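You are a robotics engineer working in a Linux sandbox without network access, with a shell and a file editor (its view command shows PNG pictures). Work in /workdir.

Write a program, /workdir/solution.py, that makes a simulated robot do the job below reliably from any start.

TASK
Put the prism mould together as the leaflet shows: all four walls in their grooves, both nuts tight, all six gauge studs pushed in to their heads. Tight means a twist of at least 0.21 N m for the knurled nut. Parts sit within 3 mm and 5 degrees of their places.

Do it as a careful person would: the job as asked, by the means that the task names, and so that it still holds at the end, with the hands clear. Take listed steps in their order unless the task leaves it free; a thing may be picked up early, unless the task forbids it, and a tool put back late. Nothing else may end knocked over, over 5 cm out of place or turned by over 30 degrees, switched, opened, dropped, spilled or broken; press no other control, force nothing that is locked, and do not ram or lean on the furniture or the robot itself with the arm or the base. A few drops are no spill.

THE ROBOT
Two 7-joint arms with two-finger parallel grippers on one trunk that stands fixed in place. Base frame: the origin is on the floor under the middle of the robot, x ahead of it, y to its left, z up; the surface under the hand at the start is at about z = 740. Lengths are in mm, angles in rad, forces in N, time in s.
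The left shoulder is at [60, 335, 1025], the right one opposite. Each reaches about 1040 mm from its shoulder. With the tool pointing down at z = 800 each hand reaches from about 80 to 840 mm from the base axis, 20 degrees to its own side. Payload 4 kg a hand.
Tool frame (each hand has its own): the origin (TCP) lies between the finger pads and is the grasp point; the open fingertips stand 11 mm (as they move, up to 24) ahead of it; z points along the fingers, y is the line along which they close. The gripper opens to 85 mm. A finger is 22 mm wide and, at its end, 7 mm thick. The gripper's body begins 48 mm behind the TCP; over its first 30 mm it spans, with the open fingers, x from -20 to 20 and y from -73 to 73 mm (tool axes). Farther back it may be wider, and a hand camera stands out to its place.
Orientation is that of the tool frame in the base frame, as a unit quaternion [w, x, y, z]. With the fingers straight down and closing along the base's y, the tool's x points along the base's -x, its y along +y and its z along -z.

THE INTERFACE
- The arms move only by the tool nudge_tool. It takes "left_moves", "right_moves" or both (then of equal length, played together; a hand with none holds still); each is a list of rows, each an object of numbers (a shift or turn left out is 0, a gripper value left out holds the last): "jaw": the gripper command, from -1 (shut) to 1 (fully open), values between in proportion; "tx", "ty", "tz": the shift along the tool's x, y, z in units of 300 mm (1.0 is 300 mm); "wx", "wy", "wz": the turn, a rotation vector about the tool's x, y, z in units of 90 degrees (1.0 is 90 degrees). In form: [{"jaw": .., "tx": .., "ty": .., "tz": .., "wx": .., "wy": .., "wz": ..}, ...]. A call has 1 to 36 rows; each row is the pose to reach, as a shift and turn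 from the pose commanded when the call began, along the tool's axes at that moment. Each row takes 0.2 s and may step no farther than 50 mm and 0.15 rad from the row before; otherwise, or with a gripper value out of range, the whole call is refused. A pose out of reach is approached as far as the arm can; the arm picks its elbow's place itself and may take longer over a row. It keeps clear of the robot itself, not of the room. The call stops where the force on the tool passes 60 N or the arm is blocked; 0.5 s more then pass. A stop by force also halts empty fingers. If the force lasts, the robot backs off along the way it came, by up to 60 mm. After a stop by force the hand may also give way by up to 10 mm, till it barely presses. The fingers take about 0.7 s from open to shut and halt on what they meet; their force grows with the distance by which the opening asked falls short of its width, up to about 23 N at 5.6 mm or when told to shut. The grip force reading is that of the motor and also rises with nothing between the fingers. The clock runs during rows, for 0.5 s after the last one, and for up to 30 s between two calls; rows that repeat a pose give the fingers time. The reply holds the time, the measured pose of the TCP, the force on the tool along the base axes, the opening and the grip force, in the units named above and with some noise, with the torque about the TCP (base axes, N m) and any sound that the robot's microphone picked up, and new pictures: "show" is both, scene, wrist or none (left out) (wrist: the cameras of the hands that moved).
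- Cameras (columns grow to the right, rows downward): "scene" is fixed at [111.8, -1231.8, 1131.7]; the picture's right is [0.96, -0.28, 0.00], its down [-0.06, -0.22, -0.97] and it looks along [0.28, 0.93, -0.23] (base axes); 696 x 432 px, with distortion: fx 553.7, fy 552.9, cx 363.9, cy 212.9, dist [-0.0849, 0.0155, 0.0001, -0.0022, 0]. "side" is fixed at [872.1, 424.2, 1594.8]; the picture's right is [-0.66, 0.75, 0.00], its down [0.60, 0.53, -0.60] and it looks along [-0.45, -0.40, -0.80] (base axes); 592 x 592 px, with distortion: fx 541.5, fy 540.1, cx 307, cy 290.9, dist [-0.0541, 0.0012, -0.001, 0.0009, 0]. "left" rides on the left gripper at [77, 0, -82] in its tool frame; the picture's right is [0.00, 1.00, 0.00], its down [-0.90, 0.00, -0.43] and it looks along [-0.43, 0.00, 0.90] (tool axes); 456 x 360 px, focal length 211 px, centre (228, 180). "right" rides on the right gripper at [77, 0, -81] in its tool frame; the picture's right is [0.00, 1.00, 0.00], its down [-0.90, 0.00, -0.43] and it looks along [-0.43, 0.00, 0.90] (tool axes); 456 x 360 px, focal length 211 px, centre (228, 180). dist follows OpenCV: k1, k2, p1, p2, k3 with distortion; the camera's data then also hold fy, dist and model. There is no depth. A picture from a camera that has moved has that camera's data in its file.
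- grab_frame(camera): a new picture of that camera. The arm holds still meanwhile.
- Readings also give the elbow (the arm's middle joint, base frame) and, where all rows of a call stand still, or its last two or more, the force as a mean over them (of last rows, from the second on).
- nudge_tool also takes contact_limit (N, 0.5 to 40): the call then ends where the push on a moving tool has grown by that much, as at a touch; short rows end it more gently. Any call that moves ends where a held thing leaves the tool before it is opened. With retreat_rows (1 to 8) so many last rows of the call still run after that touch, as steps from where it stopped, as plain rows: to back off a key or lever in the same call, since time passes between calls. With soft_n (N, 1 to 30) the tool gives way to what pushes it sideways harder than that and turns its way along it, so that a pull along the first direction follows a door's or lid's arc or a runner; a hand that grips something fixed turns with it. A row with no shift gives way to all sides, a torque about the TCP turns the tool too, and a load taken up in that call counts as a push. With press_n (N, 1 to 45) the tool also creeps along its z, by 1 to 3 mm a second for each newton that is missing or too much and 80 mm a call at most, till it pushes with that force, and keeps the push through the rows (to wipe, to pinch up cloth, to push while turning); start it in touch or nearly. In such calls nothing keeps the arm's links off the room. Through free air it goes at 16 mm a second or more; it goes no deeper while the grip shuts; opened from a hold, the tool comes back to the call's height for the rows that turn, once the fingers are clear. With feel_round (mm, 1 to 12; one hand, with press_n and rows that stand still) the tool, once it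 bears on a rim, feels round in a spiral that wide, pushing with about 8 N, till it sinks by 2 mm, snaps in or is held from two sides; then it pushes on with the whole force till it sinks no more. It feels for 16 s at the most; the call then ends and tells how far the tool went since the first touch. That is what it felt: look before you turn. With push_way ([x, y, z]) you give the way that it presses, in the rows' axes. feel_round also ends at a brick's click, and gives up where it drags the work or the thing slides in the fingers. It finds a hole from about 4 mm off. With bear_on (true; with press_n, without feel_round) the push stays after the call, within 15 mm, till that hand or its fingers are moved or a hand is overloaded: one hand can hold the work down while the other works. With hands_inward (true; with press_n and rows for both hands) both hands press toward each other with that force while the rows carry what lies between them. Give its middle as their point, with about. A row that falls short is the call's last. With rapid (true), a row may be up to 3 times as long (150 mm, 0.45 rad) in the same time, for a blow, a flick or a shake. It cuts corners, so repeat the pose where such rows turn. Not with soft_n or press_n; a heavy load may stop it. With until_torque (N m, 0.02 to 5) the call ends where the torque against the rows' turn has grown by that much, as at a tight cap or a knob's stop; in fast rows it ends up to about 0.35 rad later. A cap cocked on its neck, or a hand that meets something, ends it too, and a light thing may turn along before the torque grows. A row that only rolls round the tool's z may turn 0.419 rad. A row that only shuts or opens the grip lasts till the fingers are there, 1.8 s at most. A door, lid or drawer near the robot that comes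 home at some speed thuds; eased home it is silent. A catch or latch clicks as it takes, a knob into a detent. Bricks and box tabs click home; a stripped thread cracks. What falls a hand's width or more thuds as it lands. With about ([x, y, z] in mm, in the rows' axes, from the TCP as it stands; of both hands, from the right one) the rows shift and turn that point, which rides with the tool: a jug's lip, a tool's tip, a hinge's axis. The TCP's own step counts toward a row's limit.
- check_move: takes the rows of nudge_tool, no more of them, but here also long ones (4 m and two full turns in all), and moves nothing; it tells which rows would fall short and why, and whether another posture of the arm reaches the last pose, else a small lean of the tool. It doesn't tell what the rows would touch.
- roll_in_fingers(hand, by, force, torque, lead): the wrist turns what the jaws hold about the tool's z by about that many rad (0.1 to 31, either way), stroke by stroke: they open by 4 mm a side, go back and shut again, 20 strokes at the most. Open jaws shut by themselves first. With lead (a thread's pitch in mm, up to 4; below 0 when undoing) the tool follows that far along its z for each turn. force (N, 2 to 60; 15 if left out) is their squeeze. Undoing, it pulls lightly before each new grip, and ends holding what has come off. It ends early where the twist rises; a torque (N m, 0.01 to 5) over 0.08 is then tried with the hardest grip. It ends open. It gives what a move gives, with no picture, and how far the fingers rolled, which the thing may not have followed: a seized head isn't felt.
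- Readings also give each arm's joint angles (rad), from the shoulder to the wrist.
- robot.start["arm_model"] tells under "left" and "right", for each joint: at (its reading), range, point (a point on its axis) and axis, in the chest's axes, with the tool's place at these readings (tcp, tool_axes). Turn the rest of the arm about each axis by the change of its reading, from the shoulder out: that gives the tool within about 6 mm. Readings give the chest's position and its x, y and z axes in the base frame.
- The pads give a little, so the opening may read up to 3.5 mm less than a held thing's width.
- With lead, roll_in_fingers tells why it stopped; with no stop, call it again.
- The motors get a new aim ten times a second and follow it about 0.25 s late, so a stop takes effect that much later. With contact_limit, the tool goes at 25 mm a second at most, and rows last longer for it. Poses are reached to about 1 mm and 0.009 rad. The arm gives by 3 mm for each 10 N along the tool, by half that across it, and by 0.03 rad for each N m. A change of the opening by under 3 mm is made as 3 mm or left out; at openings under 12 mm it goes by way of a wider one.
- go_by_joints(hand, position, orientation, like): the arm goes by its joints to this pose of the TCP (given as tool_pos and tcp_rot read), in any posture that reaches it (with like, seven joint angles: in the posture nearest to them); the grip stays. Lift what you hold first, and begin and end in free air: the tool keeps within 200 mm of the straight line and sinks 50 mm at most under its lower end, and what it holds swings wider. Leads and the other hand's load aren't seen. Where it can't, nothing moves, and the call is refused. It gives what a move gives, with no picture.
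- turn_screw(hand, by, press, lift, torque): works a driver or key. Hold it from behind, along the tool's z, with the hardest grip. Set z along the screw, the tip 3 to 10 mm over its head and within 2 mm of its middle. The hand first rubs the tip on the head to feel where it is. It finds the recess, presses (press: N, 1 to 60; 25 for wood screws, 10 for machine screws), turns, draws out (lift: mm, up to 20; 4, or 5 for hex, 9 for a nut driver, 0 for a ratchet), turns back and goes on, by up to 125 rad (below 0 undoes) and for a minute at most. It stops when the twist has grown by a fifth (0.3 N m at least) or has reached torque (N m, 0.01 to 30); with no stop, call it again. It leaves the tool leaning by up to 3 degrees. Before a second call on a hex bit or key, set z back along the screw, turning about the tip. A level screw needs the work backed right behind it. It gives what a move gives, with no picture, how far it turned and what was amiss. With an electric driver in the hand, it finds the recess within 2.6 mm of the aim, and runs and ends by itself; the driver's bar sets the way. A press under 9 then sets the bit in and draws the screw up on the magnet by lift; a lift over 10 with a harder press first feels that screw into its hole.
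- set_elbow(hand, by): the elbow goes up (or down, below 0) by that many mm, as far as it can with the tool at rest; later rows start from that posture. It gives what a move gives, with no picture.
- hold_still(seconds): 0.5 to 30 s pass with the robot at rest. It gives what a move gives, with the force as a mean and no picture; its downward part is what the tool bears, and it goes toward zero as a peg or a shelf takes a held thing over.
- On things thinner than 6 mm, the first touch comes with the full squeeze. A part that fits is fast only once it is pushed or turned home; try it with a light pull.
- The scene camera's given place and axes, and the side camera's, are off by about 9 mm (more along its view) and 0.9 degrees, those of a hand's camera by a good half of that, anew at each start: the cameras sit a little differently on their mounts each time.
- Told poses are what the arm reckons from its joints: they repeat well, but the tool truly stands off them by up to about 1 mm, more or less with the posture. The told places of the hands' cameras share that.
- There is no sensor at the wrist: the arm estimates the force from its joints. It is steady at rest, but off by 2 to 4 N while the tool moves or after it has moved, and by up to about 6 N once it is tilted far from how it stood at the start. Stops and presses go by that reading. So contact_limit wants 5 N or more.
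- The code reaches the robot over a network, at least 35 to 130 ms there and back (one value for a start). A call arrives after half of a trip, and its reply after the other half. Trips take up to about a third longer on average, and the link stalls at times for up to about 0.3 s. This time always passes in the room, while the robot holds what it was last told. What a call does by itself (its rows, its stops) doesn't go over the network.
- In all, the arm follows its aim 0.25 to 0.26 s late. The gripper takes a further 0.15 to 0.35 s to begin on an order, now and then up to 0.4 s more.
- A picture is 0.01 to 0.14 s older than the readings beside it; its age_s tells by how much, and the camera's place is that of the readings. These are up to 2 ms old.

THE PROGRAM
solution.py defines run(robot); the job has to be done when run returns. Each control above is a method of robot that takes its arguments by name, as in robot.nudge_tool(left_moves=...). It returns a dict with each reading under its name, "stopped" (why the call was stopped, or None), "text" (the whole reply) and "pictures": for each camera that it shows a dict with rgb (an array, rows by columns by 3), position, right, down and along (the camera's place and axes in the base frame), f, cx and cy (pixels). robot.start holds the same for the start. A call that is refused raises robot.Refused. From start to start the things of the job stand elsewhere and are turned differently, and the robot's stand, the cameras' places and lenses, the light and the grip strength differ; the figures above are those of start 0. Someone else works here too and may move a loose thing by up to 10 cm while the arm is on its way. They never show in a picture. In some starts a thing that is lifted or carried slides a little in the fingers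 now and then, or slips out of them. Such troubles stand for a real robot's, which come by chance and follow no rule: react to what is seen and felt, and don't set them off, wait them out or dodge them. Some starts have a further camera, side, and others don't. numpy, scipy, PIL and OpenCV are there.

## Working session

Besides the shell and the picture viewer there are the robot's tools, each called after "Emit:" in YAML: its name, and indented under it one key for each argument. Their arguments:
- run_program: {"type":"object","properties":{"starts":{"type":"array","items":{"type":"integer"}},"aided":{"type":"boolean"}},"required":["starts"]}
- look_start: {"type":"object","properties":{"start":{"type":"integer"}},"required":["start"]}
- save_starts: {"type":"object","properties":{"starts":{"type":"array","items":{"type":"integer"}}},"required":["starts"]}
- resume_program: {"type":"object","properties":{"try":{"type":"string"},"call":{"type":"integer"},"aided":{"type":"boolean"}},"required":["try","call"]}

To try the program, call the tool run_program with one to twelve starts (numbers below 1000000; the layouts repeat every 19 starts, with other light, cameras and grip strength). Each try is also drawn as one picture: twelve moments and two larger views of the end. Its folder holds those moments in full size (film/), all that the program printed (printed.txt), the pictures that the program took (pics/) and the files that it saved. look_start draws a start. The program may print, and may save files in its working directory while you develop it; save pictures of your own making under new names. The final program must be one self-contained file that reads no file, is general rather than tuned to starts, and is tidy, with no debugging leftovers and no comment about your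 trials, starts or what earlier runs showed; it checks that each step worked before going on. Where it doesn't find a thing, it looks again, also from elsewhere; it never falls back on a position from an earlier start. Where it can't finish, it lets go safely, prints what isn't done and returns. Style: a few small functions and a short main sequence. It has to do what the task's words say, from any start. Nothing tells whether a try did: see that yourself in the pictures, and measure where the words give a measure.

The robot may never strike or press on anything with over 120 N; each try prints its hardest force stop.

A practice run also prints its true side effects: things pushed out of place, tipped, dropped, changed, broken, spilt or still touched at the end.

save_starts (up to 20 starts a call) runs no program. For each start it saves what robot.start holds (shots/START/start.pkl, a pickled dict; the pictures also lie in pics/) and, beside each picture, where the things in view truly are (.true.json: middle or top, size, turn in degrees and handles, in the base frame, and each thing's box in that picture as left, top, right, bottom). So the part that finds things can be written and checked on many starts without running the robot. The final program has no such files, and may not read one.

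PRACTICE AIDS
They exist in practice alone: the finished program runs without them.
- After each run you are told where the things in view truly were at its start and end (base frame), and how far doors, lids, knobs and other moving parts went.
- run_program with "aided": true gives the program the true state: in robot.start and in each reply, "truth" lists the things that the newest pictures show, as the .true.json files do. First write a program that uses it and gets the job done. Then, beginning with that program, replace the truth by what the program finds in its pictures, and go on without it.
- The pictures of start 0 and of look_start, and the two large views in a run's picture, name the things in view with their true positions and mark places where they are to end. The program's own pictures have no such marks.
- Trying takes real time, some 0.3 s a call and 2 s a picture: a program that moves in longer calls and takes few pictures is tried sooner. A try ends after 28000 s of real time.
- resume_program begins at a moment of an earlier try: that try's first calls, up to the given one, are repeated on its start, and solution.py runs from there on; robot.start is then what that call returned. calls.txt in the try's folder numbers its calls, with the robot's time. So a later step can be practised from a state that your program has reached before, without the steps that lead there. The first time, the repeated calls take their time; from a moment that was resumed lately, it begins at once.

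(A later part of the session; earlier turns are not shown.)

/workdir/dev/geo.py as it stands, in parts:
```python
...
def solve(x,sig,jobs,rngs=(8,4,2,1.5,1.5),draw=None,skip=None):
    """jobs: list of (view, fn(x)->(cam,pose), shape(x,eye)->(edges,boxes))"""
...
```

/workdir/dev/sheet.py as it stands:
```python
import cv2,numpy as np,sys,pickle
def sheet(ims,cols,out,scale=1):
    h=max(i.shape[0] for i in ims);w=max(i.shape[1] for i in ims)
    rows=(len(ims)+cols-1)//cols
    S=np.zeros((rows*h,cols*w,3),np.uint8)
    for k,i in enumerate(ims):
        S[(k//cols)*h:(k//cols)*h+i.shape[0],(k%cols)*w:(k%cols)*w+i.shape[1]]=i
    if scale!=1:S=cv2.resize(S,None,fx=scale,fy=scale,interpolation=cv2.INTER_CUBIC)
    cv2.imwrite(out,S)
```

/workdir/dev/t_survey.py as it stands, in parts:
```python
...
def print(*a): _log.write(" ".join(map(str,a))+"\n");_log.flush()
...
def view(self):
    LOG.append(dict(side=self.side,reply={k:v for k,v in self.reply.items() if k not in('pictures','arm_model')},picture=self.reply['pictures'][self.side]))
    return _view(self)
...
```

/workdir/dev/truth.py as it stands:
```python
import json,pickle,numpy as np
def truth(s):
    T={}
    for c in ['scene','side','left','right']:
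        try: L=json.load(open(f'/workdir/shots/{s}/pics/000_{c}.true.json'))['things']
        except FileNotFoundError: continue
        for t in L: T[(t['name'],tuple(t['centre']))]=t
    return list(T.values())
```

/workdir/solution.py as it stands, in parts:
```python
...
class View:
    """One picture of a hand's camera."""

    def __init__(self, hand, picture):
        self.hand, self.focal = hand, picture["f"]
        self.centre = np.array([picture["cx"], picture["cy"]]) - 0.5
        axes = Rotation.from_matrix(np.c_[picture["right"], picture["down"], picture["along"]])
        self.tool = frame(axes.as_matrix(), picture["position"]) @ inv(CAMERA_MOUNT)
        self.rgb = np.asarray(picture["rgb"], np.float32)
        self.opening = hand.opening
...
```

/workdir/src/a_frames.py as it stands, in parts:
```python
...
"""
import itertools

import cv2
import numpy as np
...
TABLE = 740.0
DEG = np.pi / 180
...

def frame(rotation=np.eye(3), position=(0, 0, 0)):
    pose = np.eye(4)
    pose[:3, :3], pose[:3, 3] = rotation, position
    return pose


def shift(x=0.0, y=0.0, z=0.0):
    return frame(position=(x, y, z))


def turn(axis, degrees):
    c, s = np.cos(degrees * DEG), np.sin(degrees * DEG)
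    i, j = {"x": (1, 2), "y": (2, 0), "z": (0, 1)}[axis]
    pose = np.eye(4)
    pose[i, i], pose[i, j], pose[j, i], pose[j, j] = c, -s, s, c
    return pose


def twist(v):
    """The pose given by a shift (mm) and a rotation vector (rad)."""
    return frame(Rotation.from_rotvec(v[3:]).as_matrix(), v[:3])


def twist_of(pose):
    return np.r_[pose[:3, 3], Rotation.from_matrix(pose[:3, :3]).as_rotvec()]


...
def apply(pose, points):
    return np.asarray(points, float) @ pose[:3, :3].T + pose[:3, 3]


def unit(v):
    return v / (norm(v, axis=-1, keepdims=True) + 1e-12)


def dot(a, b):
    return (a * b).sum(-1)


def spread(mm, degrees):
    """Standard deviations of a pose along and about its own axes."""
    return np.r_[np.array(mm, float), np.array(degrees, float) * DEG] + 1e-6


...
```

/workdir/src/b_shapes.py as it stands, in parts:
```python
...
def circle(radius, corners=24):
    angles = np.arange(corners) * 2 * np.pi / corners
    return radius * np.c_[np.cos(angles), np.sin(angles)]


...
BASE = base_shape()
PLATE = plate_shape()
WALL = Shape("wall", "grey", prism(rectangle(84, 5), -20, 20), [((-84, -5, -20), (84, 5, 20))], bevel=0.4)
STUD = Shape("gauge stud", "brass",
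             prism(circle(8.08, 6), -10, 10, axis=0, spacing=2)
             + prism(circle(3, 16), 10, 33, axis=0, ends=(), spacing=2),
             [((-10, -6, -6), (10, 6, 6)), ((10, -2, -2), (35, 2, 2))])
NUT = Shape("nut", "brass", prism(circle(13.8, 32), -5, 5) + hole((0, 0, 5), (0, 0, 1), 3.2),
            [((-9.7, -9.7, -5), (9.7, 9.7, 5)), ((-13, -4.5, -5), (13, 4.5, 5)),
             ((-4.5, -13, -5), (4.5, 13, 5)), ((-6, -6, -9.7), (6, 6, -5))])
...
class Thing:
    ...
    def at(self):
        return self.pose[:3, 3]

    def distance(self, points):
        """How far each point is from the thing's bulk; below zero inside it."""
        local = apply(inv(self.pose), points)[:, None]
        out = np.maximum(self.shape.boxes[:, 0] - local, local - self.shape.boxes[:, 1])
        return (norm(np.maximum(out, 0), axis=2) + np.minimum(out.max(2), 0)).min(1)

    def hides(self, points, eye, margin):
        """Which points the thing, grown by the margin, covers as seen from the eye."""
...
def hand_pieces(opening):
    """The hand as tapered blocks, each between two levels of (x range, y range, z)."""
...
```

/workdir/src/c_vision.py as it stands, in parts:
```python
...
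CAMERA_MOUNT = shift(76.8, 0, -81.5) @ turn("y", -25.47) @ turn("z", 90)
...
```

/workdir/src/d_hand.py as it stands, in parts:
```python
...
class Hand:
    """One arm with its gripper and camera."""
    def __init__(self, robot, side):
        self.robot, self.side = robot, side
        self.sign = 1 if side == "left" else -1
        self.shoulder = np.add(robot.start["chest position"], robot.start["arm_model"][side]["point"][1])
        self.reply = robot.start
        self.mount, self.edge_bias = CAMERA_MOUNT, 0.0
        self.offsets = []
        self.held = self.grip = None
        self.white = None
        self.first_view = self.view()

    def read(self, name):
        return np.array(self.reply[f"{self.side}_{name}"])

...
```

```bash
cd /workdir; ls runs; cat runs/*_start2/dbg.txt; grep -h -A1 False runs/*/dbg.txt | cut -c1-300 | head -20
```

```text
002_start0
003_start1
004_start0
004_start12
004_start14
004_start16
004_start2
004_start3
004_start4
004_start5
004_start7
004_start8
left (np.float64(550.3022221655756), np.float64(1.4061732810615653), np.float64(2.9829842602774974)) [-0.476  0.389 -0.92   1.456  0.309  1.449  2.697]
right (np.float64(584.4071633018887), np.float64(1.395355625830533), np.float64(-2.8028987256540985)) [-0.127  0.531 -0.782  1.311  0.367  1.445  2.512]
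left True [ 380.  520. 1060.] 80.0 [507.31   1.34   2.27] [-0.965  0.192 -0.518  1.628  0.099  1.347  2.176] [0.25 0.15]
right True [ 460. -458. 1040.] -90.0 [530.72   1.32  -1.87] [-0.597  0.304 -0.38   1.538  0.11   1.319  1.773] [0.76 0.32]
right True [ 690. -432. 1040.] -40.0 [666.17   1.39  -2.6 ] [-0.36   0.747 -0.511  0.871  0.37   1.424  2.423] [1.45 0.44]
right True [ 697. -155. 1040.] -20.0 [687.7    1.46  -2.52] [ 0.084  0.822 -0.553  0.73   0.422  1.494  2.344] [1.57 0.44]
right True [ 430. -198. 1040.] -90.0 [511.96   1.3   -1.22] [ 0.014  0.236 -0.405  1.63   0.093  1.286  1.147] [2.2  0.67]
right True [678.  68. 956.] -20.0 [670.52   1.07  -2.23] [ 0.361  0.927 -0.565  0.859  0.506  1.112  1.986] [1.68 0.43]
right True [629.  46. 936.] -110.0 [613.95   0.87  -0.65] [ 0.459  0.747 -0.232  1.197  0.199  0.864  0.517] [0.71 0.25]
right True [604.  97. 940.] 160.0 [625.05   0.91   1.04] [ 0.75   0.754  0.161  1.147 -0.134  0.899 -0.941] [0.88 0.4 ]
right True [646. 122. 958.] 80.0 [676.45   1.09   2.42] [ 0.831  0.899  0.464  0.841 -0.407  1.122 -2.222] [0.7  0.47]
right True [ 380. -520. 1060.] -80.0 [505.91   1.34  -2.27] [-0.422  0.152  0.134  1.648 -0.019  1.34   2.302] [0.68 0.32]
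left True [ 460.  458. 1040.] 90.0 [532.25   1.32   1.87] [-0.691  0.33  -0.527  1.529  0.171  1.335  1.717] [0.67 0.35]
left True [ 690.  432. 1040.] 40.0 [667.82   1.39   2.6 ] [-0.414  0.778 -0.658  0.855  0.473  1.45   2.375] [0.39 0.33]
left True [ 697.  155. 1040.] 20.0 [689.06   1.46   2.52] [ 0.054  0.845 -0.67   0.724  0.524  1.511  2.306] [0.54 0.4 ]
left True [ 430.  198. 1040.] 90.0 [513.08   1.3    1.22] [-0.101  0.258 -0.564  1.623  0.145  1.297  1.087] [1.29 0.37]
left True [702. 149. 963.] 20.0 [662.72   1.25   2.52] [ 0.014  0.895 -0.684  0.901  0.553  1.318  2.248] [1.01 0.37]
left True [684. 162. 960.] 110.0 [694.86   1.54   0.95] [ 0.145  0.944 -0.398  0.686  0.323  1.552  0.833] [0.39 0.41]
left True [660. 110. 960.] -160.0 [688.27   1.52  -0.71] [ 0.318  0.888 -0.098  0.752  0.077  1.501 -0.742] [0.74 0.51]
left True [671.  95. 960.] -80.0 [650.83   1.21  -2.12] [ 0.442  0.764  0.164  1.012 -0.124  1.196 -2.044] [1.17 0.31]
left True [ 380.  520. 1060.] 80.0 [507.31   1.34   2.27] [-0.801  0.171 -0.312  1.63   0.054  1.347  2.224] [1.15 0.03]
```

```bash
cd /workdir
cat > dev/off.py <<'E'
import sys,pickle,glob,time,numpy as np,cv2
sys.path[:0]=['/workdir/dev']
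src=''.join(open(f).read() for f in sorted(glob.glob('/workdir/src/[a-z]_*.py')))
open('/workdir/dev/_lib.py','w').write(src)
from _lib import *
import _lib
from sheet import sheet
from truth import truth
np.set_printoptions(precision=2,suppress=True,linewidth=200)
class Rb: pass
def load(run):
    d=pickle.load(open(f'/workdir/runs/{run}/log.pkl','rb'));r=Rb();r.start=dict(d['start']);r.start['pictures']={e['side']:e['picture'] for e in d['log'][:2]}
    H={s:Hand(r,s) for s in('left','right')};V=[]
    for e in d['log']:
        h=H[e['side']];h.reply=dict(e['reply'],pictures={e['side']:e['picture']});V.append(h.view())
    return H,V,d
def true_things(s):
    out=[]
    for t in truth(s%19):
        c=np.array(t['centre']);n=t['name'];P=shift(*c)
        if n=='mould base': out.append(Thing(BASE,shift(c[0],c[1],754)@turn('z',t['yaw']+90)))
        if n=='end plate': out.append(Thing(PLATE,P@turn('z',t['yaw']+90)))
        if n=='mould wall': out.append(Thing(WALL,P@turn('z',t['yaw'])))
        if n=='gauge stud': out.append(Thing(STUD,P@turn('z',t['yaw'])@shift(-12.5)))
        if n=='knurled nut': out.append(Thing(NUT,shift(c[0],c[1],749.7)))
    return out
SURVEYS=[0,2,3,4,5,7,8,12,14,16]
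E
cat > dev/c1.py <<'E'
from off import *
for s in SURVEYS:
    H,V,d=load(f'004_start{s}');T=true_things(s)
    for side in H:
        vs=[v for v in V if v.hand.side==side];out={}
        ws=[]
        for v in vs:
            C=inv(v.tool@CAMERA_MOUNT)
            def col(P):
                X=apply(C,P);u=(X[:,:2]/X[:,2:]*v.focal+v.centre).round().astype(int);ok=(X[:,2]>0)&(u[:,0]>0)&(u[:,0]<455)&(u[:,1]>0)&(u[:,1]<210);return v.rgb[u[ok,1],u[ok,0]]
            g=np.mgrid[380:740:10,-560:560:10].reshape(2,-1).T;c=col(np.c_[g,np.full(len(g),740)]);l=c.sum(1);w=np.median(c[l>np.percentile(l,45)],0);ws.append(w)
            for t in T:
                if t.shape is NUT: P=t.at+np.c_[circle(8,8),np.full(8,5)]
                elif t.shape is STUD: P=t.at[None]
                else: P=apply(t.pose,t.shape.inside)
                out.setdefault(t.shape.name,[]).append(col(P)/w)
        ws=np.array(ws);line=f'{s:2d}{side[0]} white {ws[0].round()} {ws.sum(1).min()/ws[0].sum():.2f}-{ws.sum(1).max()/ws[0].sum():.2f}'
        for k,c in out.items():
            c=np.vstack(c)+1e-3
            if len(c): line+=f' |{k[:4]} L%.2f-%.2f w%.2f,%.2f'%(*np.percentile(c.mean(1),[15,85]),*np.percentile(np.log(c[:,0]/c[:,2]),[20,80]))
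        print(line)
E
cd dev; python3 c1.py
```

```text
 0l white [188. 189. 192.] 0.87-1.02 |base L0.49-0.62 w-0.02,0.02 |end  L0.46-0.68 w-0.49,-0.37 |wall L0.67-0.90 w-0.01,0.07 |gaug L0.71-1.07 w0.03,0.54
 0r white [224. 233. 242.] 0.79-1.05 |base L0.45-0.60 w-0.02,0.02 |end  L0.47-0.61 w-0.48,-0.36 |wall L0.60-0.77 w-0.03,0.02 |gaug L0.61-0.83 w0.02,0.76 |nut L0.57-0.80 w0.76,0.81
 2l white [195. 202. 209.] 0.91-1.11 |base L0.44-0.54 w-0.01,0.02 |end  L0.45-0.67 w-0.49,-0.40 |wall L0.58-0.77 w-0.01,0.09 |gaug L0.69-0.87 w-0.00,0.02
 2r white [203. 213. 216.] 0.83-1.03 |base L0.42-0.53 w-0.01,0.03 |end  L0.50-0.68 w-0.50,-0.38 |wall L0.64-0.76 w-0.01,0.09 |gaug L0.58-0.83 w0.04,0.80 |nut L0.54-0.60 w0.63,0.82
 3l white [180. 189. 202.] 0.96-1.10 |base L0.48-0.59 w-0.03,0.01 |end  L0.44-0.66 w-0.50,-0.39 |wall L0.52-0.82 w-0.03,0.13 |gaug L0.70-0.92 w0.00,0.39 |nut L1.02-1.08 w0.60,0.68
 3r white [155. 178. 196.] 0.96-1.16 |base L0.44-0.60 w-0.03,0.00 |end  L0.42-0.61 w-0.53,-0.35 |wall L0.58-0.89 w-0.04,0.00 |gaug L0.60-0.90 w-0.02,0.50 |nut L0.54-0.99 w0.34,0.81
 4l white [171. 179. 187.] 0.90-1.13 |base L0.49-0.60 w-0.02,0.01 |end  L0.39-0.64 w-0.48,-0.36 |wall L0.53-0.83 w-0.01,0.10 |gaug L0.67-0.82 w-0.01,0.69 |nut L0.79-1.27 w0.54,0.67
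 4r white [192. 202. 215.] 0.83-1.08 |base L0.44-0.57 w-0.03,0.01 |end  L0.42-0.63 w-0.46,-0.25 |wall L0.57-0.77 w-0.04,-0.01 |gaug L0.67-0.89 w-0.01,0.55 |nut L0.59-1.06 w0.40,0.77
 5l white [170. 186. 198.] 0.91-1.07 |base L0.46-0.59 w-0.04,0.01 |end  L0.42-0.64 w-0.47,-0.30 |wall L0.47-0.77 w0.00,0.24 |gaug L0.56-0.97 w-0.01,0.44 |nut L0.57-0.83 w0.47,0.78
 5r white [163. 172. 181.] 0.97-1.16 |base L0.42-0.57 w-0.03,0.01 |end  L0.46-0.64 w-0.49,-0.35 |wall L0.53-0.69 w-0.02,0.13 |gaug L0.62-0.91 w0.02,0.79 |nut L0.54-0.92 w0.73,0.81
 7l white [162. 167. 171.] 0.99-1.09 |base L0.46-0.55 w-0.02,0.03 |end  L0.44-0.80 w-0.48,-0.27 |wall L0.41-0.77 w-0.01,0.37 |gaug L0.67-0.93 w-0.02,0.18
 7r white [185. 192. 196.] 0.92-1.10 |base L0.43-0.53 w-0.02,0.02 |end  L0.41-0.78 w-0.52,-0.36 |wall L0.65-0.70 w-0.03,-0.01 |gaug L0.54-0.87 w0.00,0.77 |nut L0.56-1.00 w0.00,0.82
 8l white [172. 187. 194.] 0.92-1.04 |base L0.46-0.55 w-0.02,0.02 |end  L0.46-0.66 w-0.48,-0.36 |wall L0.49-0.81 w0.01,0.09 |gaug L0.76-0.95 w-0.01,0.26 |nut L0.52-1.01 w0.13,0.80
 8r white [188. 194. 200.] 0.92-1.05 |base L0.44-0.56 w-0.02,0.02 |end  L0.45-0.62 w-0.49,-0.36 |wall L0.45-0.87 w-0.02,0.07 |gaug L0.59-0.88 w-0.00,0.73 |nut L0.56-0.98 w-0.00,0.78
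12l white [180. 174. 174.] 0.86-1.05 |base L0.48-0.60 w-0.00,0.04 |end  L0.40-0.69 w-0.48,-0.31 |wall L0.47-0.78 w-0.02,0.19 |gaug L0.63-1.22 w0.02,0.07 |nut L0.66-1.31 w0.54,0.76
12r white [231. 222. 221.] 0.78-1.02 |base L0.45-0.60 w-0.00,0.04 |end  L0.45-0.58 w-0.45,-0.26 |wall L0.53-0.79 w-0.02,0.09 |gaug L0.55-0.80 w0.01,0.81 |nut L0.54-1.01 w0.61,0.83
14l white [165. 168. 164.] 0.86-1.16 |base L0.46-0.61 w-0.02,0.03 |end  L0.49-0.65 w-0.50,-0.37 |wall L0.51-0.83 w0.00,0.17 |gaug L0.75-1.21 w0.03,0.05 |nut L0.61-0.64 w0.74,0.81
14r white [175. 175. 175.] 0.89-1.14 |base L0.45-0.60 w-0.01,0.02 |end  L0.46-0.60 w-0.51,-0.38 |wall L0.52-0.77 w-0.02,0.15 |gaug L0.59-1.10 w0.04,0.85 |nut L0.56-0.68 w0.78,0.83
16l white [187. 188. 196.] 0.88-1.00 |base L0.45-0.54 w-0.03,0.02 |end  L0.37-0.68 w-0.44,-0.12 |wall L0.50-0.76 w-0.03,0.08 |gaug L0.66-0.82 w-0.01,0.01 |nut L0.59-1.00 w0.47,0.78
16r white [184. 187. 194.] 1.00-1.11 |base L0.44-0.55 w-0.03,0.02 |end  L0.44-0.66 w-0.52,-0.37 |wall L0.64-0.70 w-0.03,-0.01 |gaug L0.66-1.01 w0.04,0.74 |nut L0.56-0.88 w0.68,0.83
```

```bash
cd /workdir; cat > src/c_vision.py <<'E'
# ---------------------------------------------------------------- seeing

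CAMERA_MOUNT = shift(76.8, 0, -81.5) @ turn("y", -25.47) @ turn("z", 90)
ORIENTATIONS = 12


class View:
    """One picture of a hand's camera."""

    def __init__(self, hand, picture):
        self.hand, self.focal = hand, picture["f"]
        self.centre = np.array([picture["cx"], picture["cy"]]) - 0.5
        axes = Rotation.from_matrix(np.c_[picture["right"], picture["down"], picture["along"]])
        self.tool = frame(axes.as_matrix(), picture["position"]) @ inv(CAMERA_MOUNT)
        self.rgb = np.asarray(picture["rgb"], np.float32)
        self.free = self.beside_hand(hand.opening)

    @property
    def camera(self):
        return self.tool @ self.hand.mount

    def pixels(self, seen):
        """Pixels of points given in the camera's frame."""
        return seen[..., :2] / np.maximum(seen[..., 2:], 5) * self.focal + self.centre

    def project(self, points):
        return self.pixels(apply(inv(self.camera), points))

    def ground(self, pixels, height):
        """Where the pixels' rays meet a level plane; far away if they do not."""
        flat = (np.asarray(pixels, float) - self.centre) / self.focal
        rays = np.c_[flat, np.ones(len(flat))] @ self.camera[:3, :3].T
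        return self.camera[:3, 3] + rays * (height - self.camera[2, 3]) / np.minimum(rays[:, 2:], -0.02)

    def index(self, pixels):
        """Row and column of pixels; those outside the picture fall on its border, which is not free."""
        whole = np.clip(np.rint(pixels), 0, np.array(self.rgb.shape[1::-1]) - 1).astype(int)
        return whole[..., 1], whole[..., 0]

    def beside_hand(self, opening):
        covered = np.zeros(self.rgb.shape[:2], np.uint8)
        for piece in hand_pieces(opening + 1)[:11]:
            corners = self.pixels(apply(inv(self.hand.mount), piece.reshape(-1, 3)))
            cv2.fillConvexPoly(covered, cv2.convexHull(np.rint(corners).astype(np.int32)), 1)
        covered[[0, -1]] = covered[:, [0, -1]] = 1
        return cv2.dilate(covered, np.ones((7, 7) if self.hand.calibrated else (17, 17))) == 0

    @cached_property
    def white(self):
        """The colour of the table top."""
        grid = np.mgrid[380:760:10, -600:600:10, TABLE:TABLE + 1].reshape(3, -1).T
        where = self.index(self.project(grid))
        colours = self.rgb[where][self.free[where]]
        if len(colours) < 100:
            colours = self.rgb[self.free]
        return np.median(colours[colours.sum(1) >= np.median(colours.sum(1))], 0)

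    @cached_property
    def colours(self):
        rgb = cv2.GaussianBlur(self.rgb, (0, 0), 0.8) + 1
        tint = self.hand.first_view.white
        warmth = np.log(rgb[..., 0] / rgb[..., 2] * tint[2] / tint[0])
        light = rgb.mean(2) / self.white.mean()
        return {"blue": warmth < -0.2, "brass": warmth > 0.35, "grey": abs(warmth - 0.03) < 0.17,
                "dark": (abs(warmth) < 0.15) & (light < 0.68), "paper": (warmth > 0.045) & (light > 0.6),
                "table": (abs(warmth) < 0.07) & (light > 0.7)}

    @cached_property
    def edges(self):
        """For each direction of an edge's normal, how clearly such an edge runs near each pixel."""
        smooth = cv2.GaussianBlur(self.rgb, (0, 0), 0.9) * 180 / self.white.mean()
        dy, dx = np.gradient(smooth, axis=(0, 1))
        xx, xy, yy = dot(dx, dx), dot(dx, dy), dot(dy, dy)
        angles = np.arange(ORIENTATIONS) * np.pi / ORIENTATIONS
        slopes = [np.sqrt(abs(c * c * xx + 2 * c * s * xy + s * s * yy))
                  for c, s in zip(np.cos(angles).tolist(), np.sin(angles).tolist())]
        maps = []
        for k, slope in enumerate(slopes):
            ridge = slope - np.maximum(1.3 * slopes[k - ORIENTATIONS // 2], cv2.GaussianBlur(slope, (0, 0), 2.5))
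            maps.append(cv2.dilate(np.clip(ridge / 4 * 255, 0, 255).astype(np.uint8), np.ones((2, 2))))
        return np.array(maps)

    @cached_property
    def segments(self):
        grey = np.clip(self.rgb.mean(2) * 220 / self.white.mean(), 0, 255).astype(np.uint8)
        lines = cv2.createLineSegmentDetector(quant=1.2).detect(grey)[0]
        lines = np.zeros((0, 2, 2)) if lines is None else lines.reshape(-1, 2, 2)
        return lines[self.free[self.index(lines.mean(1))] & (norm(lines[:, 0] - lines[:, 1], axis=1) > 14)]

    def find_edges(self, pixels, normals, reach):
        """How far along each normal the picture's edge lies, and how strong it is."""
        steps = np.arange(-reach - 2, reach + 2.1, 0.25)
        lines = pixels[:, None] + steps[:, None] * normals[:, None]
        along = normals[:, None, ::-1] * (-1, 1)
        profile = sum(cv2.remap(self.rgb, (lines + k * along).astype(np.float32), None, cv2.INTER_CUBIC,
                                borderMode=cv2.BORDER_REPLICATE) for k in (-1, 0, 1))
        slope = norm(gaussian_filter1d(profile, 2.4, axis=1, order=1), axis=2) * 4 / 3
        before, peak, after = slope[:, :-2], slope[:, 1:-1], slope[:, 2:]
        merit = np.sqrt(peak) * (peak > before) * (peak >= after) * np.exp(-(steps[1:-1] / reach) ** 2)
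        best = np.arange(len(pixels)), merit.argmax(1)
        before, peak, after = before[best], peak[best], after[best]
        offset = steps[1:-1][best[1]] + 0.125 * (before - after) / np.minimum(before - 2 * peak + after, -1e-6)
        return offset, peak * (merit[best] > 0)


def visible_edges(thing, view, others):
    """The thing's edge samples that the view shows: points, outward normals in the picture,
    weights, and whether they lie on the outline."""
    samples, eye = thing.shape.samples, view.camera[:3, 3]
    point, along, face1, face2 = (samples[:, k:k + 3] for k in (0, 3, 6, 9))
    ray = unit(apply(inv(thing.pose), eye) - point)
    outline = (dot(ray, face1) > 0) != (dot(ray, face2) > 0)
    weight = np.where(outline, 1, 0.7 * samples[:, 12] * (dot(ray, face1) > 0))
    out = unit(np.cross(along, ray))
    out *= np.where(dot(out, face1 + face2) < 0, -1, 1)[:, None]
    point = point - out * (thing.shape.bevel * outline * np.maximum(dot(out, face1 + face2) - 1, 0))[:, None]
    points = apply(thing.pose, point)
    pixels = view.project(points)
    tangent = unit(view.project(apply(thing.pose, point + 0.1 * along)) - pixels)
    normals = tangent[:, ::-1] * (-1, 1)
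    normals *= np.sign(dot(normals, view.project(apply(thing.pose, point + 0.1 * out)) - pixels))[:, None]
    keep = (weight > 0) & view.free[view.index(pixels)] & (abs(dot(along, ray)) < 0.97)
    keep[keep] = ~thing.hides(points[keep], eye, -0.25 - thing.shape.bevel)
    for other in others:
        if other is not thing:
            keep[keep] = ~other.hides(points[keep], eye, 0.0)
    points, pixels, normals, weight, outline = (a[keep] for a in (points, pixels, normals, weight, outline))
    gaps = pixels[:, None] - pixels
    across, sideways = abs(dot(gaps, normals[:, None])), norm(gaps, axis=2)
    crowded = ((across > 0.5) & (across < 3) & (sideways < 3 * across) & (abs(normals @ normals.T) > 0.95)).any(1)
    return points, normals, weight * np.where(crowded, 0.3 * outline, 1), outline


def measure_edges(things, view, others, reach):
    """Edge samples of the things, with the lines in the picture on which they ought to lie."""
    points, normals, weight, outline = map(np.concatenate, zip(
        *(visible_edges(thing, view, [*things, *others]) for thing in things)))
    if len(points) == 0:
        return points, normals, weight, outline, weight, weight
    pixels = view.project(points)
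    offset, strength = view.find_edges(pixels, normals, reach)
    return points, normals, weight, outline, dot(pixels, normals) + offset, np.clip((strength - 3) / 9, 0, 1)


def fit(things, views, sigma, about=None, others=(), reaches=(4, 2, 1.3), mount_sigma=None):
    """Move the things, as one body, till their edges fall on those in the pictures.

    sigma says how far they may be off along and about the axes of the frame `about`. With
    mount_sigma the camera's mount is fitted too. Returns the share of the edges that were found.
    """
    hand = views[0].hand
    about = upright(things[0].pose) if about is None else about
    local, mount = [inv(about) @ thing.pose for thing in things], hand.mount
    prior = np.r_[sigma, np.full(6, 1e-6) if mount_sigma is None else mount_sigma, 0.25]
    state, body = np.zeros(13), about
    for reach in reaches:
        measured = [measure_edges(things, view, others, reach) for view in views]
        points = [apply(inv(body), m[0]) for m in measured]
        _, _, weight, outline, line, clarity = map(np.concatenate, zip(*measured))
        for _ in range(4):
            rows, found = [], []
            for view, point, m in zip(views, points, measured):
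                to_camera = inv(view.camera) @ body
                seen = apply(to_camera, point)
                slope = np.c_[m[1], -dot(m[1], seen[:, :2]) / seen[:, 2]] * view.focal / seen[:, 2:]
                turned = slope @ to_camera[:3, :3]
                rows.append(np.c_[turned, np.cross(point, turned), -slope, -np.cross(seen, slope)])
                found.append(dot(view.pixels(seen), m[1]))
            error = np.concatenate(found) + state[12] * outline - line
            jacobian = np.c_[np.vstack(rows), outline] * prior
            trust = weight * clarity / (1 + (error / (0.35 * reach)) ** 2) ** 2 / 0.7 ** 2
            state -= prior * np.linalg.solve((jacobian.T * trust) @ jacobian + np.eye(13),
                                             (jacobian.T * trust) @ error + state / prior)
            body = about @ twist(state[:6])
            if mount_sigma is not None:
                hand.mount = mount @ twist(state[6:12])
        for thing, pose in zip(things, local):
            thing.pose = body @ pose
    return (weight * np.minimum(2 * clarity, 1) * (abs(error) < 0.9)).sum() / (weight.sum() + 8)


def upright(pose):
    """The level frame at a pose, with its x axis turned as that of the pose."""
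    return shift(*pose[:3, 3]) @ turn("z", np.arctan2(pose[1, 0], pose[0, 0]) / DEG)


def likeness(shape, poses, views, count=130):
    """For each pose, how well the pictures show the shape's edges and colour there (0 to 1)."""
    samples = shape.samples[np.random.default_rng(0).permutation(len(shape.samples))[:count]].astype(np.float32)
    point, along, face1, face2 = (samples[:, k:k + 3] for k in (0, 3, 6, 9))
    sums = np.zeros((4, len(poses)))
    for view, first in itertools.product(views, range(0, len(poses), 1000)):
        relative = (inv(view.camera) @ poses[first:first + 1000]).astype(np.float32)
        rotation, origin = relative[:, :3, :3].transpose(0, 2, 1), relative[:, None, :3, 3]
        eye = -(rotation @ relative[:, :3, 3:])[..., 0]
        front1, front2 = eye @ face1.T > dot(point, face1), eye @ face2.T > dot(point, face2)
        seen, tangent = point @ rotation + origin, along @ rotation
        tangent = tangent[..., :2] * seen[..., 2:] - seen[..., :2] * tangent[..., 2:]
        direction = np.rint(np.arctan2(tangent[..., 0], -tangent[..., 1]) / np.pi * ORIENTATIONS).astype(int)
        where = view.index(view.pixels(seen))
        weight = np.where(front1 != front2, 1, 0.5 * samples[:, 12] * front1) * view.free[where]
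        inside = view.index(view.pixels(shape.inside @ rotation + origin))
        nearness = (300 / np.maximum(origin[:, 0, 2], 200)) ** 2
        sums[:, first:first + 1000] += nearness * np.array([
            dot(weight, view.edges[(direction % ORIENTATIONS, *where)]) / 255, weight.sum(1),
            (view.colours[shape.colour][inside] & view.free[inside]).sum(1), view.free[inside].sum(1)])
    return sums[0] / (sums[1] + 0.03 * count) * np.minimum(1, 1.5 * sums[2] / (sums[3] + 0.5))


def level_poses(positions, yaws):
    poses = np.tile(np.eye(4), (len(yaws), 1, 1))
    poses[:, :2, 3] = positions[:, :2]
    poses[:, 0, 0] = poses[:, 1, 1] = np.cos(yaws)
    poses[:, 1, 0], poses[:, 0, 1] = np.sin(yaws), -np.sin(yaws)
    return poses


def on_table(points):
    return (points[..., 0] > 230) & (points[..., 0] < 1000) & (abs(points[..., 1]) < 750)


def guesses_from_lines(shape, rest, view):
    """Poses of a long thing in which one of its long edges lies on a line of the picture."""
    low, high = shape.boxes[:, 0].min(0), shape.boxes[0, 1]
    if shape is PLATE:
        high = -low
    positions, yaws = [], []
    for _, y, z in apply(rest, [(0, y, z) for y in (low[1], high[1]) for z in (low[2], high[2])]):
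        for a, b in view.ground(view.segments.reshape(-1, 2), z).reshape(-1, 2, 3):
            length = norm(b - a)
            if 0.5 * high[0] < length < 2.2 * high[0] and on_table(a) and on_table(b):
                play = max(high[0] - length / 2, 0) + 3
                for d in (unit(b - a), unit(a - b)):
                    for slide in np.linspace(-play, play, 2 + int(play / 2.5)):
                        positions.append((a + b) / 2 + slide * d - y * np.array([-d[1], d[0], 0]))
                        yaws.append(np.arctan2(d[1], d[0]))
    return level_poses(np.reshape(positions, (-1, 3)), yaws) @ rest


def guesses_from_blobs(shape, rest, view):
    """Poses of a small thing at each patch of its colour."""
    _, _, stats, centres = cv2.connectedComponentsWithStats(np.uint8(view.colours[shape.colour] & view.free))
    places = view.ground(centres, rest[2, 3])
    area = stats[:, cv2.CC_STAT_AREA] * (norm(places - view.camera[:3, 3], axis=1) / view.focal) ** 2
    places = places[(area > 120) & (area < 2500) & on_table(places)]
    yaws = np.arange(0, 360, 360 if shape is NUT and rest[2, 2] ** 2 > 0.5 else 10) * DEG
    return level_poses(np.repeat(places, len(yaws), 0), np.tile(yaws, len(places))) @ rest


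def find(shape, rests, views, count, others=(), least=0.4):
    """Up to `count` things of this shape, lying in one of the given ways, the clearest first."""
    guess = guesses_from_blobs if shape.colour == "brass" else guesses_from_lines
    poses = []
    for view in views:
        guesses = np.concatenate([guess(shape, rest, view) for rest in rests])
        poses.append(guesses[np.argsort(-likeness(shape, guesses, [view], 60))[:400]])
    poses = np.concatenate(poses)
    scores, rivals = likeness(shape, poses, views), []
    while len(rivals) < 3 * count + 3 and len(poses) and scores.max() > 0.4 * least:
        thing = Thing(shape, poses[scores.argmax()])
        offsets = inv(thing.pose) @ poses
        alike = (norm(offsets[:, :3, 3] / (3, 1, 1), axis=1) < 5) & (offsets[:, 0, 0] > 0.9)
        if shape is WALL or shape is BASE:
            alike = norm(offsets[:, :3, 3] / (3, 1, 1), axis=1) < 5
        poses, scores = poses[~alike], scores[~alike]
        fit([thing], views, spread((5, 4, 0.2), (0, 0, 6)), others=others, reaches=(3, 2, 1.3))
        rivals.append((likeness(shape, thing.pose[None], views, 600)[0], thing))
    found = []
    for score, thing in sorted(rivals, key=lambda rival: -rival[0]):
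        body = apply(thing.pose, shape.inside)
        thing.score = score
        if score > least and all(other.distance(body).min() > 0 for other in [*found, *others]):
            found.append(thing)
    return found[:count]


E
python3 - <<'E'
s=open('/workdir/src/a_frames.py').read()
s=s.replace("import itertools\n","import itertools\nfrom functools import cached_property\n")
open('/workdir/src/a_frames.py','w').write(s)
s=open('/workdir/src/d_hand.py').read()
s=s.replace("self.mount, self.edge_bias = CAMERA_MOUNT, 0.0","self.mount, self.calibrated = CAMERA_MOUNT, False").replace("        self.white = None\n","")
open('/workdir/src/d_hand.py','w').write(s)
E
cat >> dev/off.py <<'E'
def draw(view,things,k=2,others=(),mask=True):
    im=view.rgb[...,::-1].copy()
    if mask: im[~view.free]=im[~view.free]*.7+(0,40,0)
    im=cv2.resize(im.clip(0,255).astype(np.uint8),None,fx=k,fy=k,interpolation=cv2.INTER_CUBIC)
    for t in things:
        P,n,w,o,line,cl=measure_edges([t],view,others,1.3)
        for q,nn,ww,l,c in zip(view.project(P),n,w,line,cl):
            if ww>0: cv2.circle(im,tuple(int(a) for a in ((q+.5)*k-.5)*16),12,(0,255,0) if abs(q@nn-l)<.6 and c>.2 else (0,0,255),-1,cv2.LINE_AA,4)
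    return im
def deg(v): return np.r_[v[:3],v[3:]/DEG]
E
cat > dev/c2.py <<'E'
from off import *
for s in SURVEYS:
    H,V,d=load(f'004_start{s}');T=true_things(s);tb=[t for t in T if t.shape is BASE][0]
    for side in H:
        vs=[v for v in V if v.hand.side==side];t0=time.time()
        b=find(BASE,[shift(z=754)],vs[:1],1,least=.2)
        if not b: print(s,side,'no base');b=[Thing(BASE,tb.pose)];b[0].score=0
        b=b[0];e0=deg(twist_of(inv(tb.pose)@b.pose));t1=time.time()-t0
        q=fit([b],vs,spread((8,8,.3),(0,0,3)),reaches=(8,5,3,2,1.3,1.3),mount_sigma=spread((5,5,5),(.6,.6,.6)),others=[t for t in T if t is not tb])
        e=deg(twist_of(inv(tb.pose)@b.pose));r=[]
        for v in vs:
            m=measure_edges([b],v,[t for t in T if t is not tb],1.3);x=(dot(v.project(m[0]),m[1])-m[4])[m[2]>.5];r.append(np.median(x) if len(x)>20 else np.nan)
        print(s,side[0],'%.2f %.1fs'%(b.score,t1),e0[[0,1,5]].round(1),'q%.2f'%q,e[[0,1,2,5]],'mount',deg(twist_of(inv(CAMERA_MOUNT)@H[side].mount)),np.array(r)[4:])
E
cd dev; time python3 c2.py
```

```text
0 l 0.86 0.6s [ 1.8 -3.3 -0.3] q0.99 [ 0.8   0.75  0.02 -0.29] mount [ 2.54 -0.08  2.7   0.18  0.02  0.03] [0.3  0.32 0.29 0.31 0.27]
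0 r 0.89 0.4s [  3.6   4.8 179.1] q0.96 [ -0.57   2.01   0.09 179.72] mount [-0.82 -4.82  4.3  -0.27  0.32 -0.52] [0.2  0.36 0.29 0.33 0.37]
2 l 0.77 0.6s [ 2.  -4.6  0.4] q0.98 [-0.58  0.45  0.05  0.53] mount [-2.81  6.41  0.02  0.26  0.61 -0.03] [0.38 0.43 0.26 0.33 0.4 ]
2 r 0.68 0.4s [  3.8   4.2 -89.8] q0.66 [  0.88  10.75   0.17 -89.73] mount [-3.88 -4.35  4.69 -0.93  0.76  0.32] [  nan -1.12 -1.13 -1.06 -0.98]
3 l 0.73 0.5s [  3.5  -2.1 179. ] q0.99 [ -0.22  -0.14   0.05 179.53] mount [ 2.59  0.96 -0.64 -0.13 -0.14 -0.78] [0.24 0.31 0.17 0.18 0.17]
3 r 0.77 0.6s [-6.3 -3.9 -0.6] q0.97 [-1.26 -0.71 -0.2  -0.3 ] mount [-6.25 -0.58 -5.25  0.36  0.21 -0.34] [ nan 0.27 0.26 0.3  0.38]
4 l 0.90 0.7s [  4.1   5.4 179.9] q0.95 [   0.44    0.14    0.12 -179.54] mount [ 2.87 -2.22  5.26 -0.33  0.14 -0.61] [0.21 0.36 0.18 0.16 0.2 ]
4 r 0.83 0.5s [ -8.9 -12.  179.3] q0.46 [ -7.61  -4.5    0.11 179.6 ] mount [ 4.4   4.49 -5.16  0.26 -1.32 -0.82] [-0.17 -0.45 -0.25  0.55 -0.53]
5 l 0.72 0.6s [ -0.4   7.2 179.8] q0.97 [ -0.38  -0.31   0.24 179.88] mount [-0.15  3.69 10.83  0.35  0.21  0.07] [0.37 0.34 0.24 0.26 0.34]
5 r 0.79 0.7s [-2.1 -2.7 -0.2] q0.97 [-1.82 -0.03 -0.08 -0.2 ] mount [-0.63  3.95  0.65  0.47 -0.17 -0.03] [0.39 0.38 0.36 0.24 0.32]
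7 l 0.72 0.6s [298.  348.9 -99.5] q0.53 [292.15 355.22   0.   -99.27] mount [-2.14 -9.5  -3.9  -0.65 -0.36 -0.49] [0.22  nan 0.12 0.27  nan]
7 r 0.76 0.5s [ -8.8  -5.4 -90. ] q0.65 [ -5.1   -2.27   0.1  -90.82] mount [ 23.18  -5.46 -10.92  -0.92  -2.79  -0.56] [-0.06 -0.07  0.15  0.06  0.03]
8 l 0.77 0.5s [-7.3  3.7  0.5] q0.98 [-0.23  0.07 -0.09  0.38] mount [-1.57  4.57  2.32 -0.27 -0.16 -0.15] [0.71 0.36 0.4  0.32 0.36]
8 r 0.68 0.5s [-344.9 -101.4 -179.3] q0.43 [-345.96  -91.17   -0.01  178.5 ] mount [-1.97  1.61 -5.78  0.5   0.12  2.54] [-0.03   nan -0.34  0.21 -0.1 ]
12 l 0.80 0.5s [ 1.2 -0.1  0.8] q0.98 [-0.58  1.24  0.13  0.44] mount [ 0.8  -3.27  5.8  -0.24 -0.23  0.03] [0.31 0.34 0.17 0.18 0.2 ]
12 r 0.78 0.7s [1.9 7.9 0.5] q0.99 [-1.81 -0.13  0.15  0.45] mount [-2.4  -2.18  5.79  0.04 -0.11  0.02] [ nan 0.44 0.33 0.3  0.39]
14 l 0.86 0.5s [   0.3   -1.9 -180. ] q0.97 [  -0.4    -0.24   -0.08 -179.85] mount [ 2.82  1.67 -0.37  0.32 -0.08 -0.07] [0.25 0.37 0.26 0.27 0.31]
14 r 0.85 0.6s [   3.4    0.2 -179.9] q0.95 [   1.73    0.25   -0.04 -179.78] mount [ 1.26  0.1   1.04  0.01 -0.07 -0.18] [0.27 0.29 0.31 0.24 0.29]
16 l 0.80 0.4s [-13.6   2.   -0.8] q0.96 [ 0.51 -0.95  0.08 -0.18] mount [-0.9  -4.16  4.26  0.91 -0.11 -0.5 ] [0.44 0.39 0.23 0.28 0.41]
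16 r 0.77 0.5s [ 0.3 -1.8  0.2] q0.98 [ 0.02  0.9   0.13 -0.17] mount [-2.24 -3.03  1.56 -0.29  0.03  0.44] [0.42 0.29 0.19 0.2  0.27]
real	0m26.932s
user	0m25.484s
sys	0m1.513s
```

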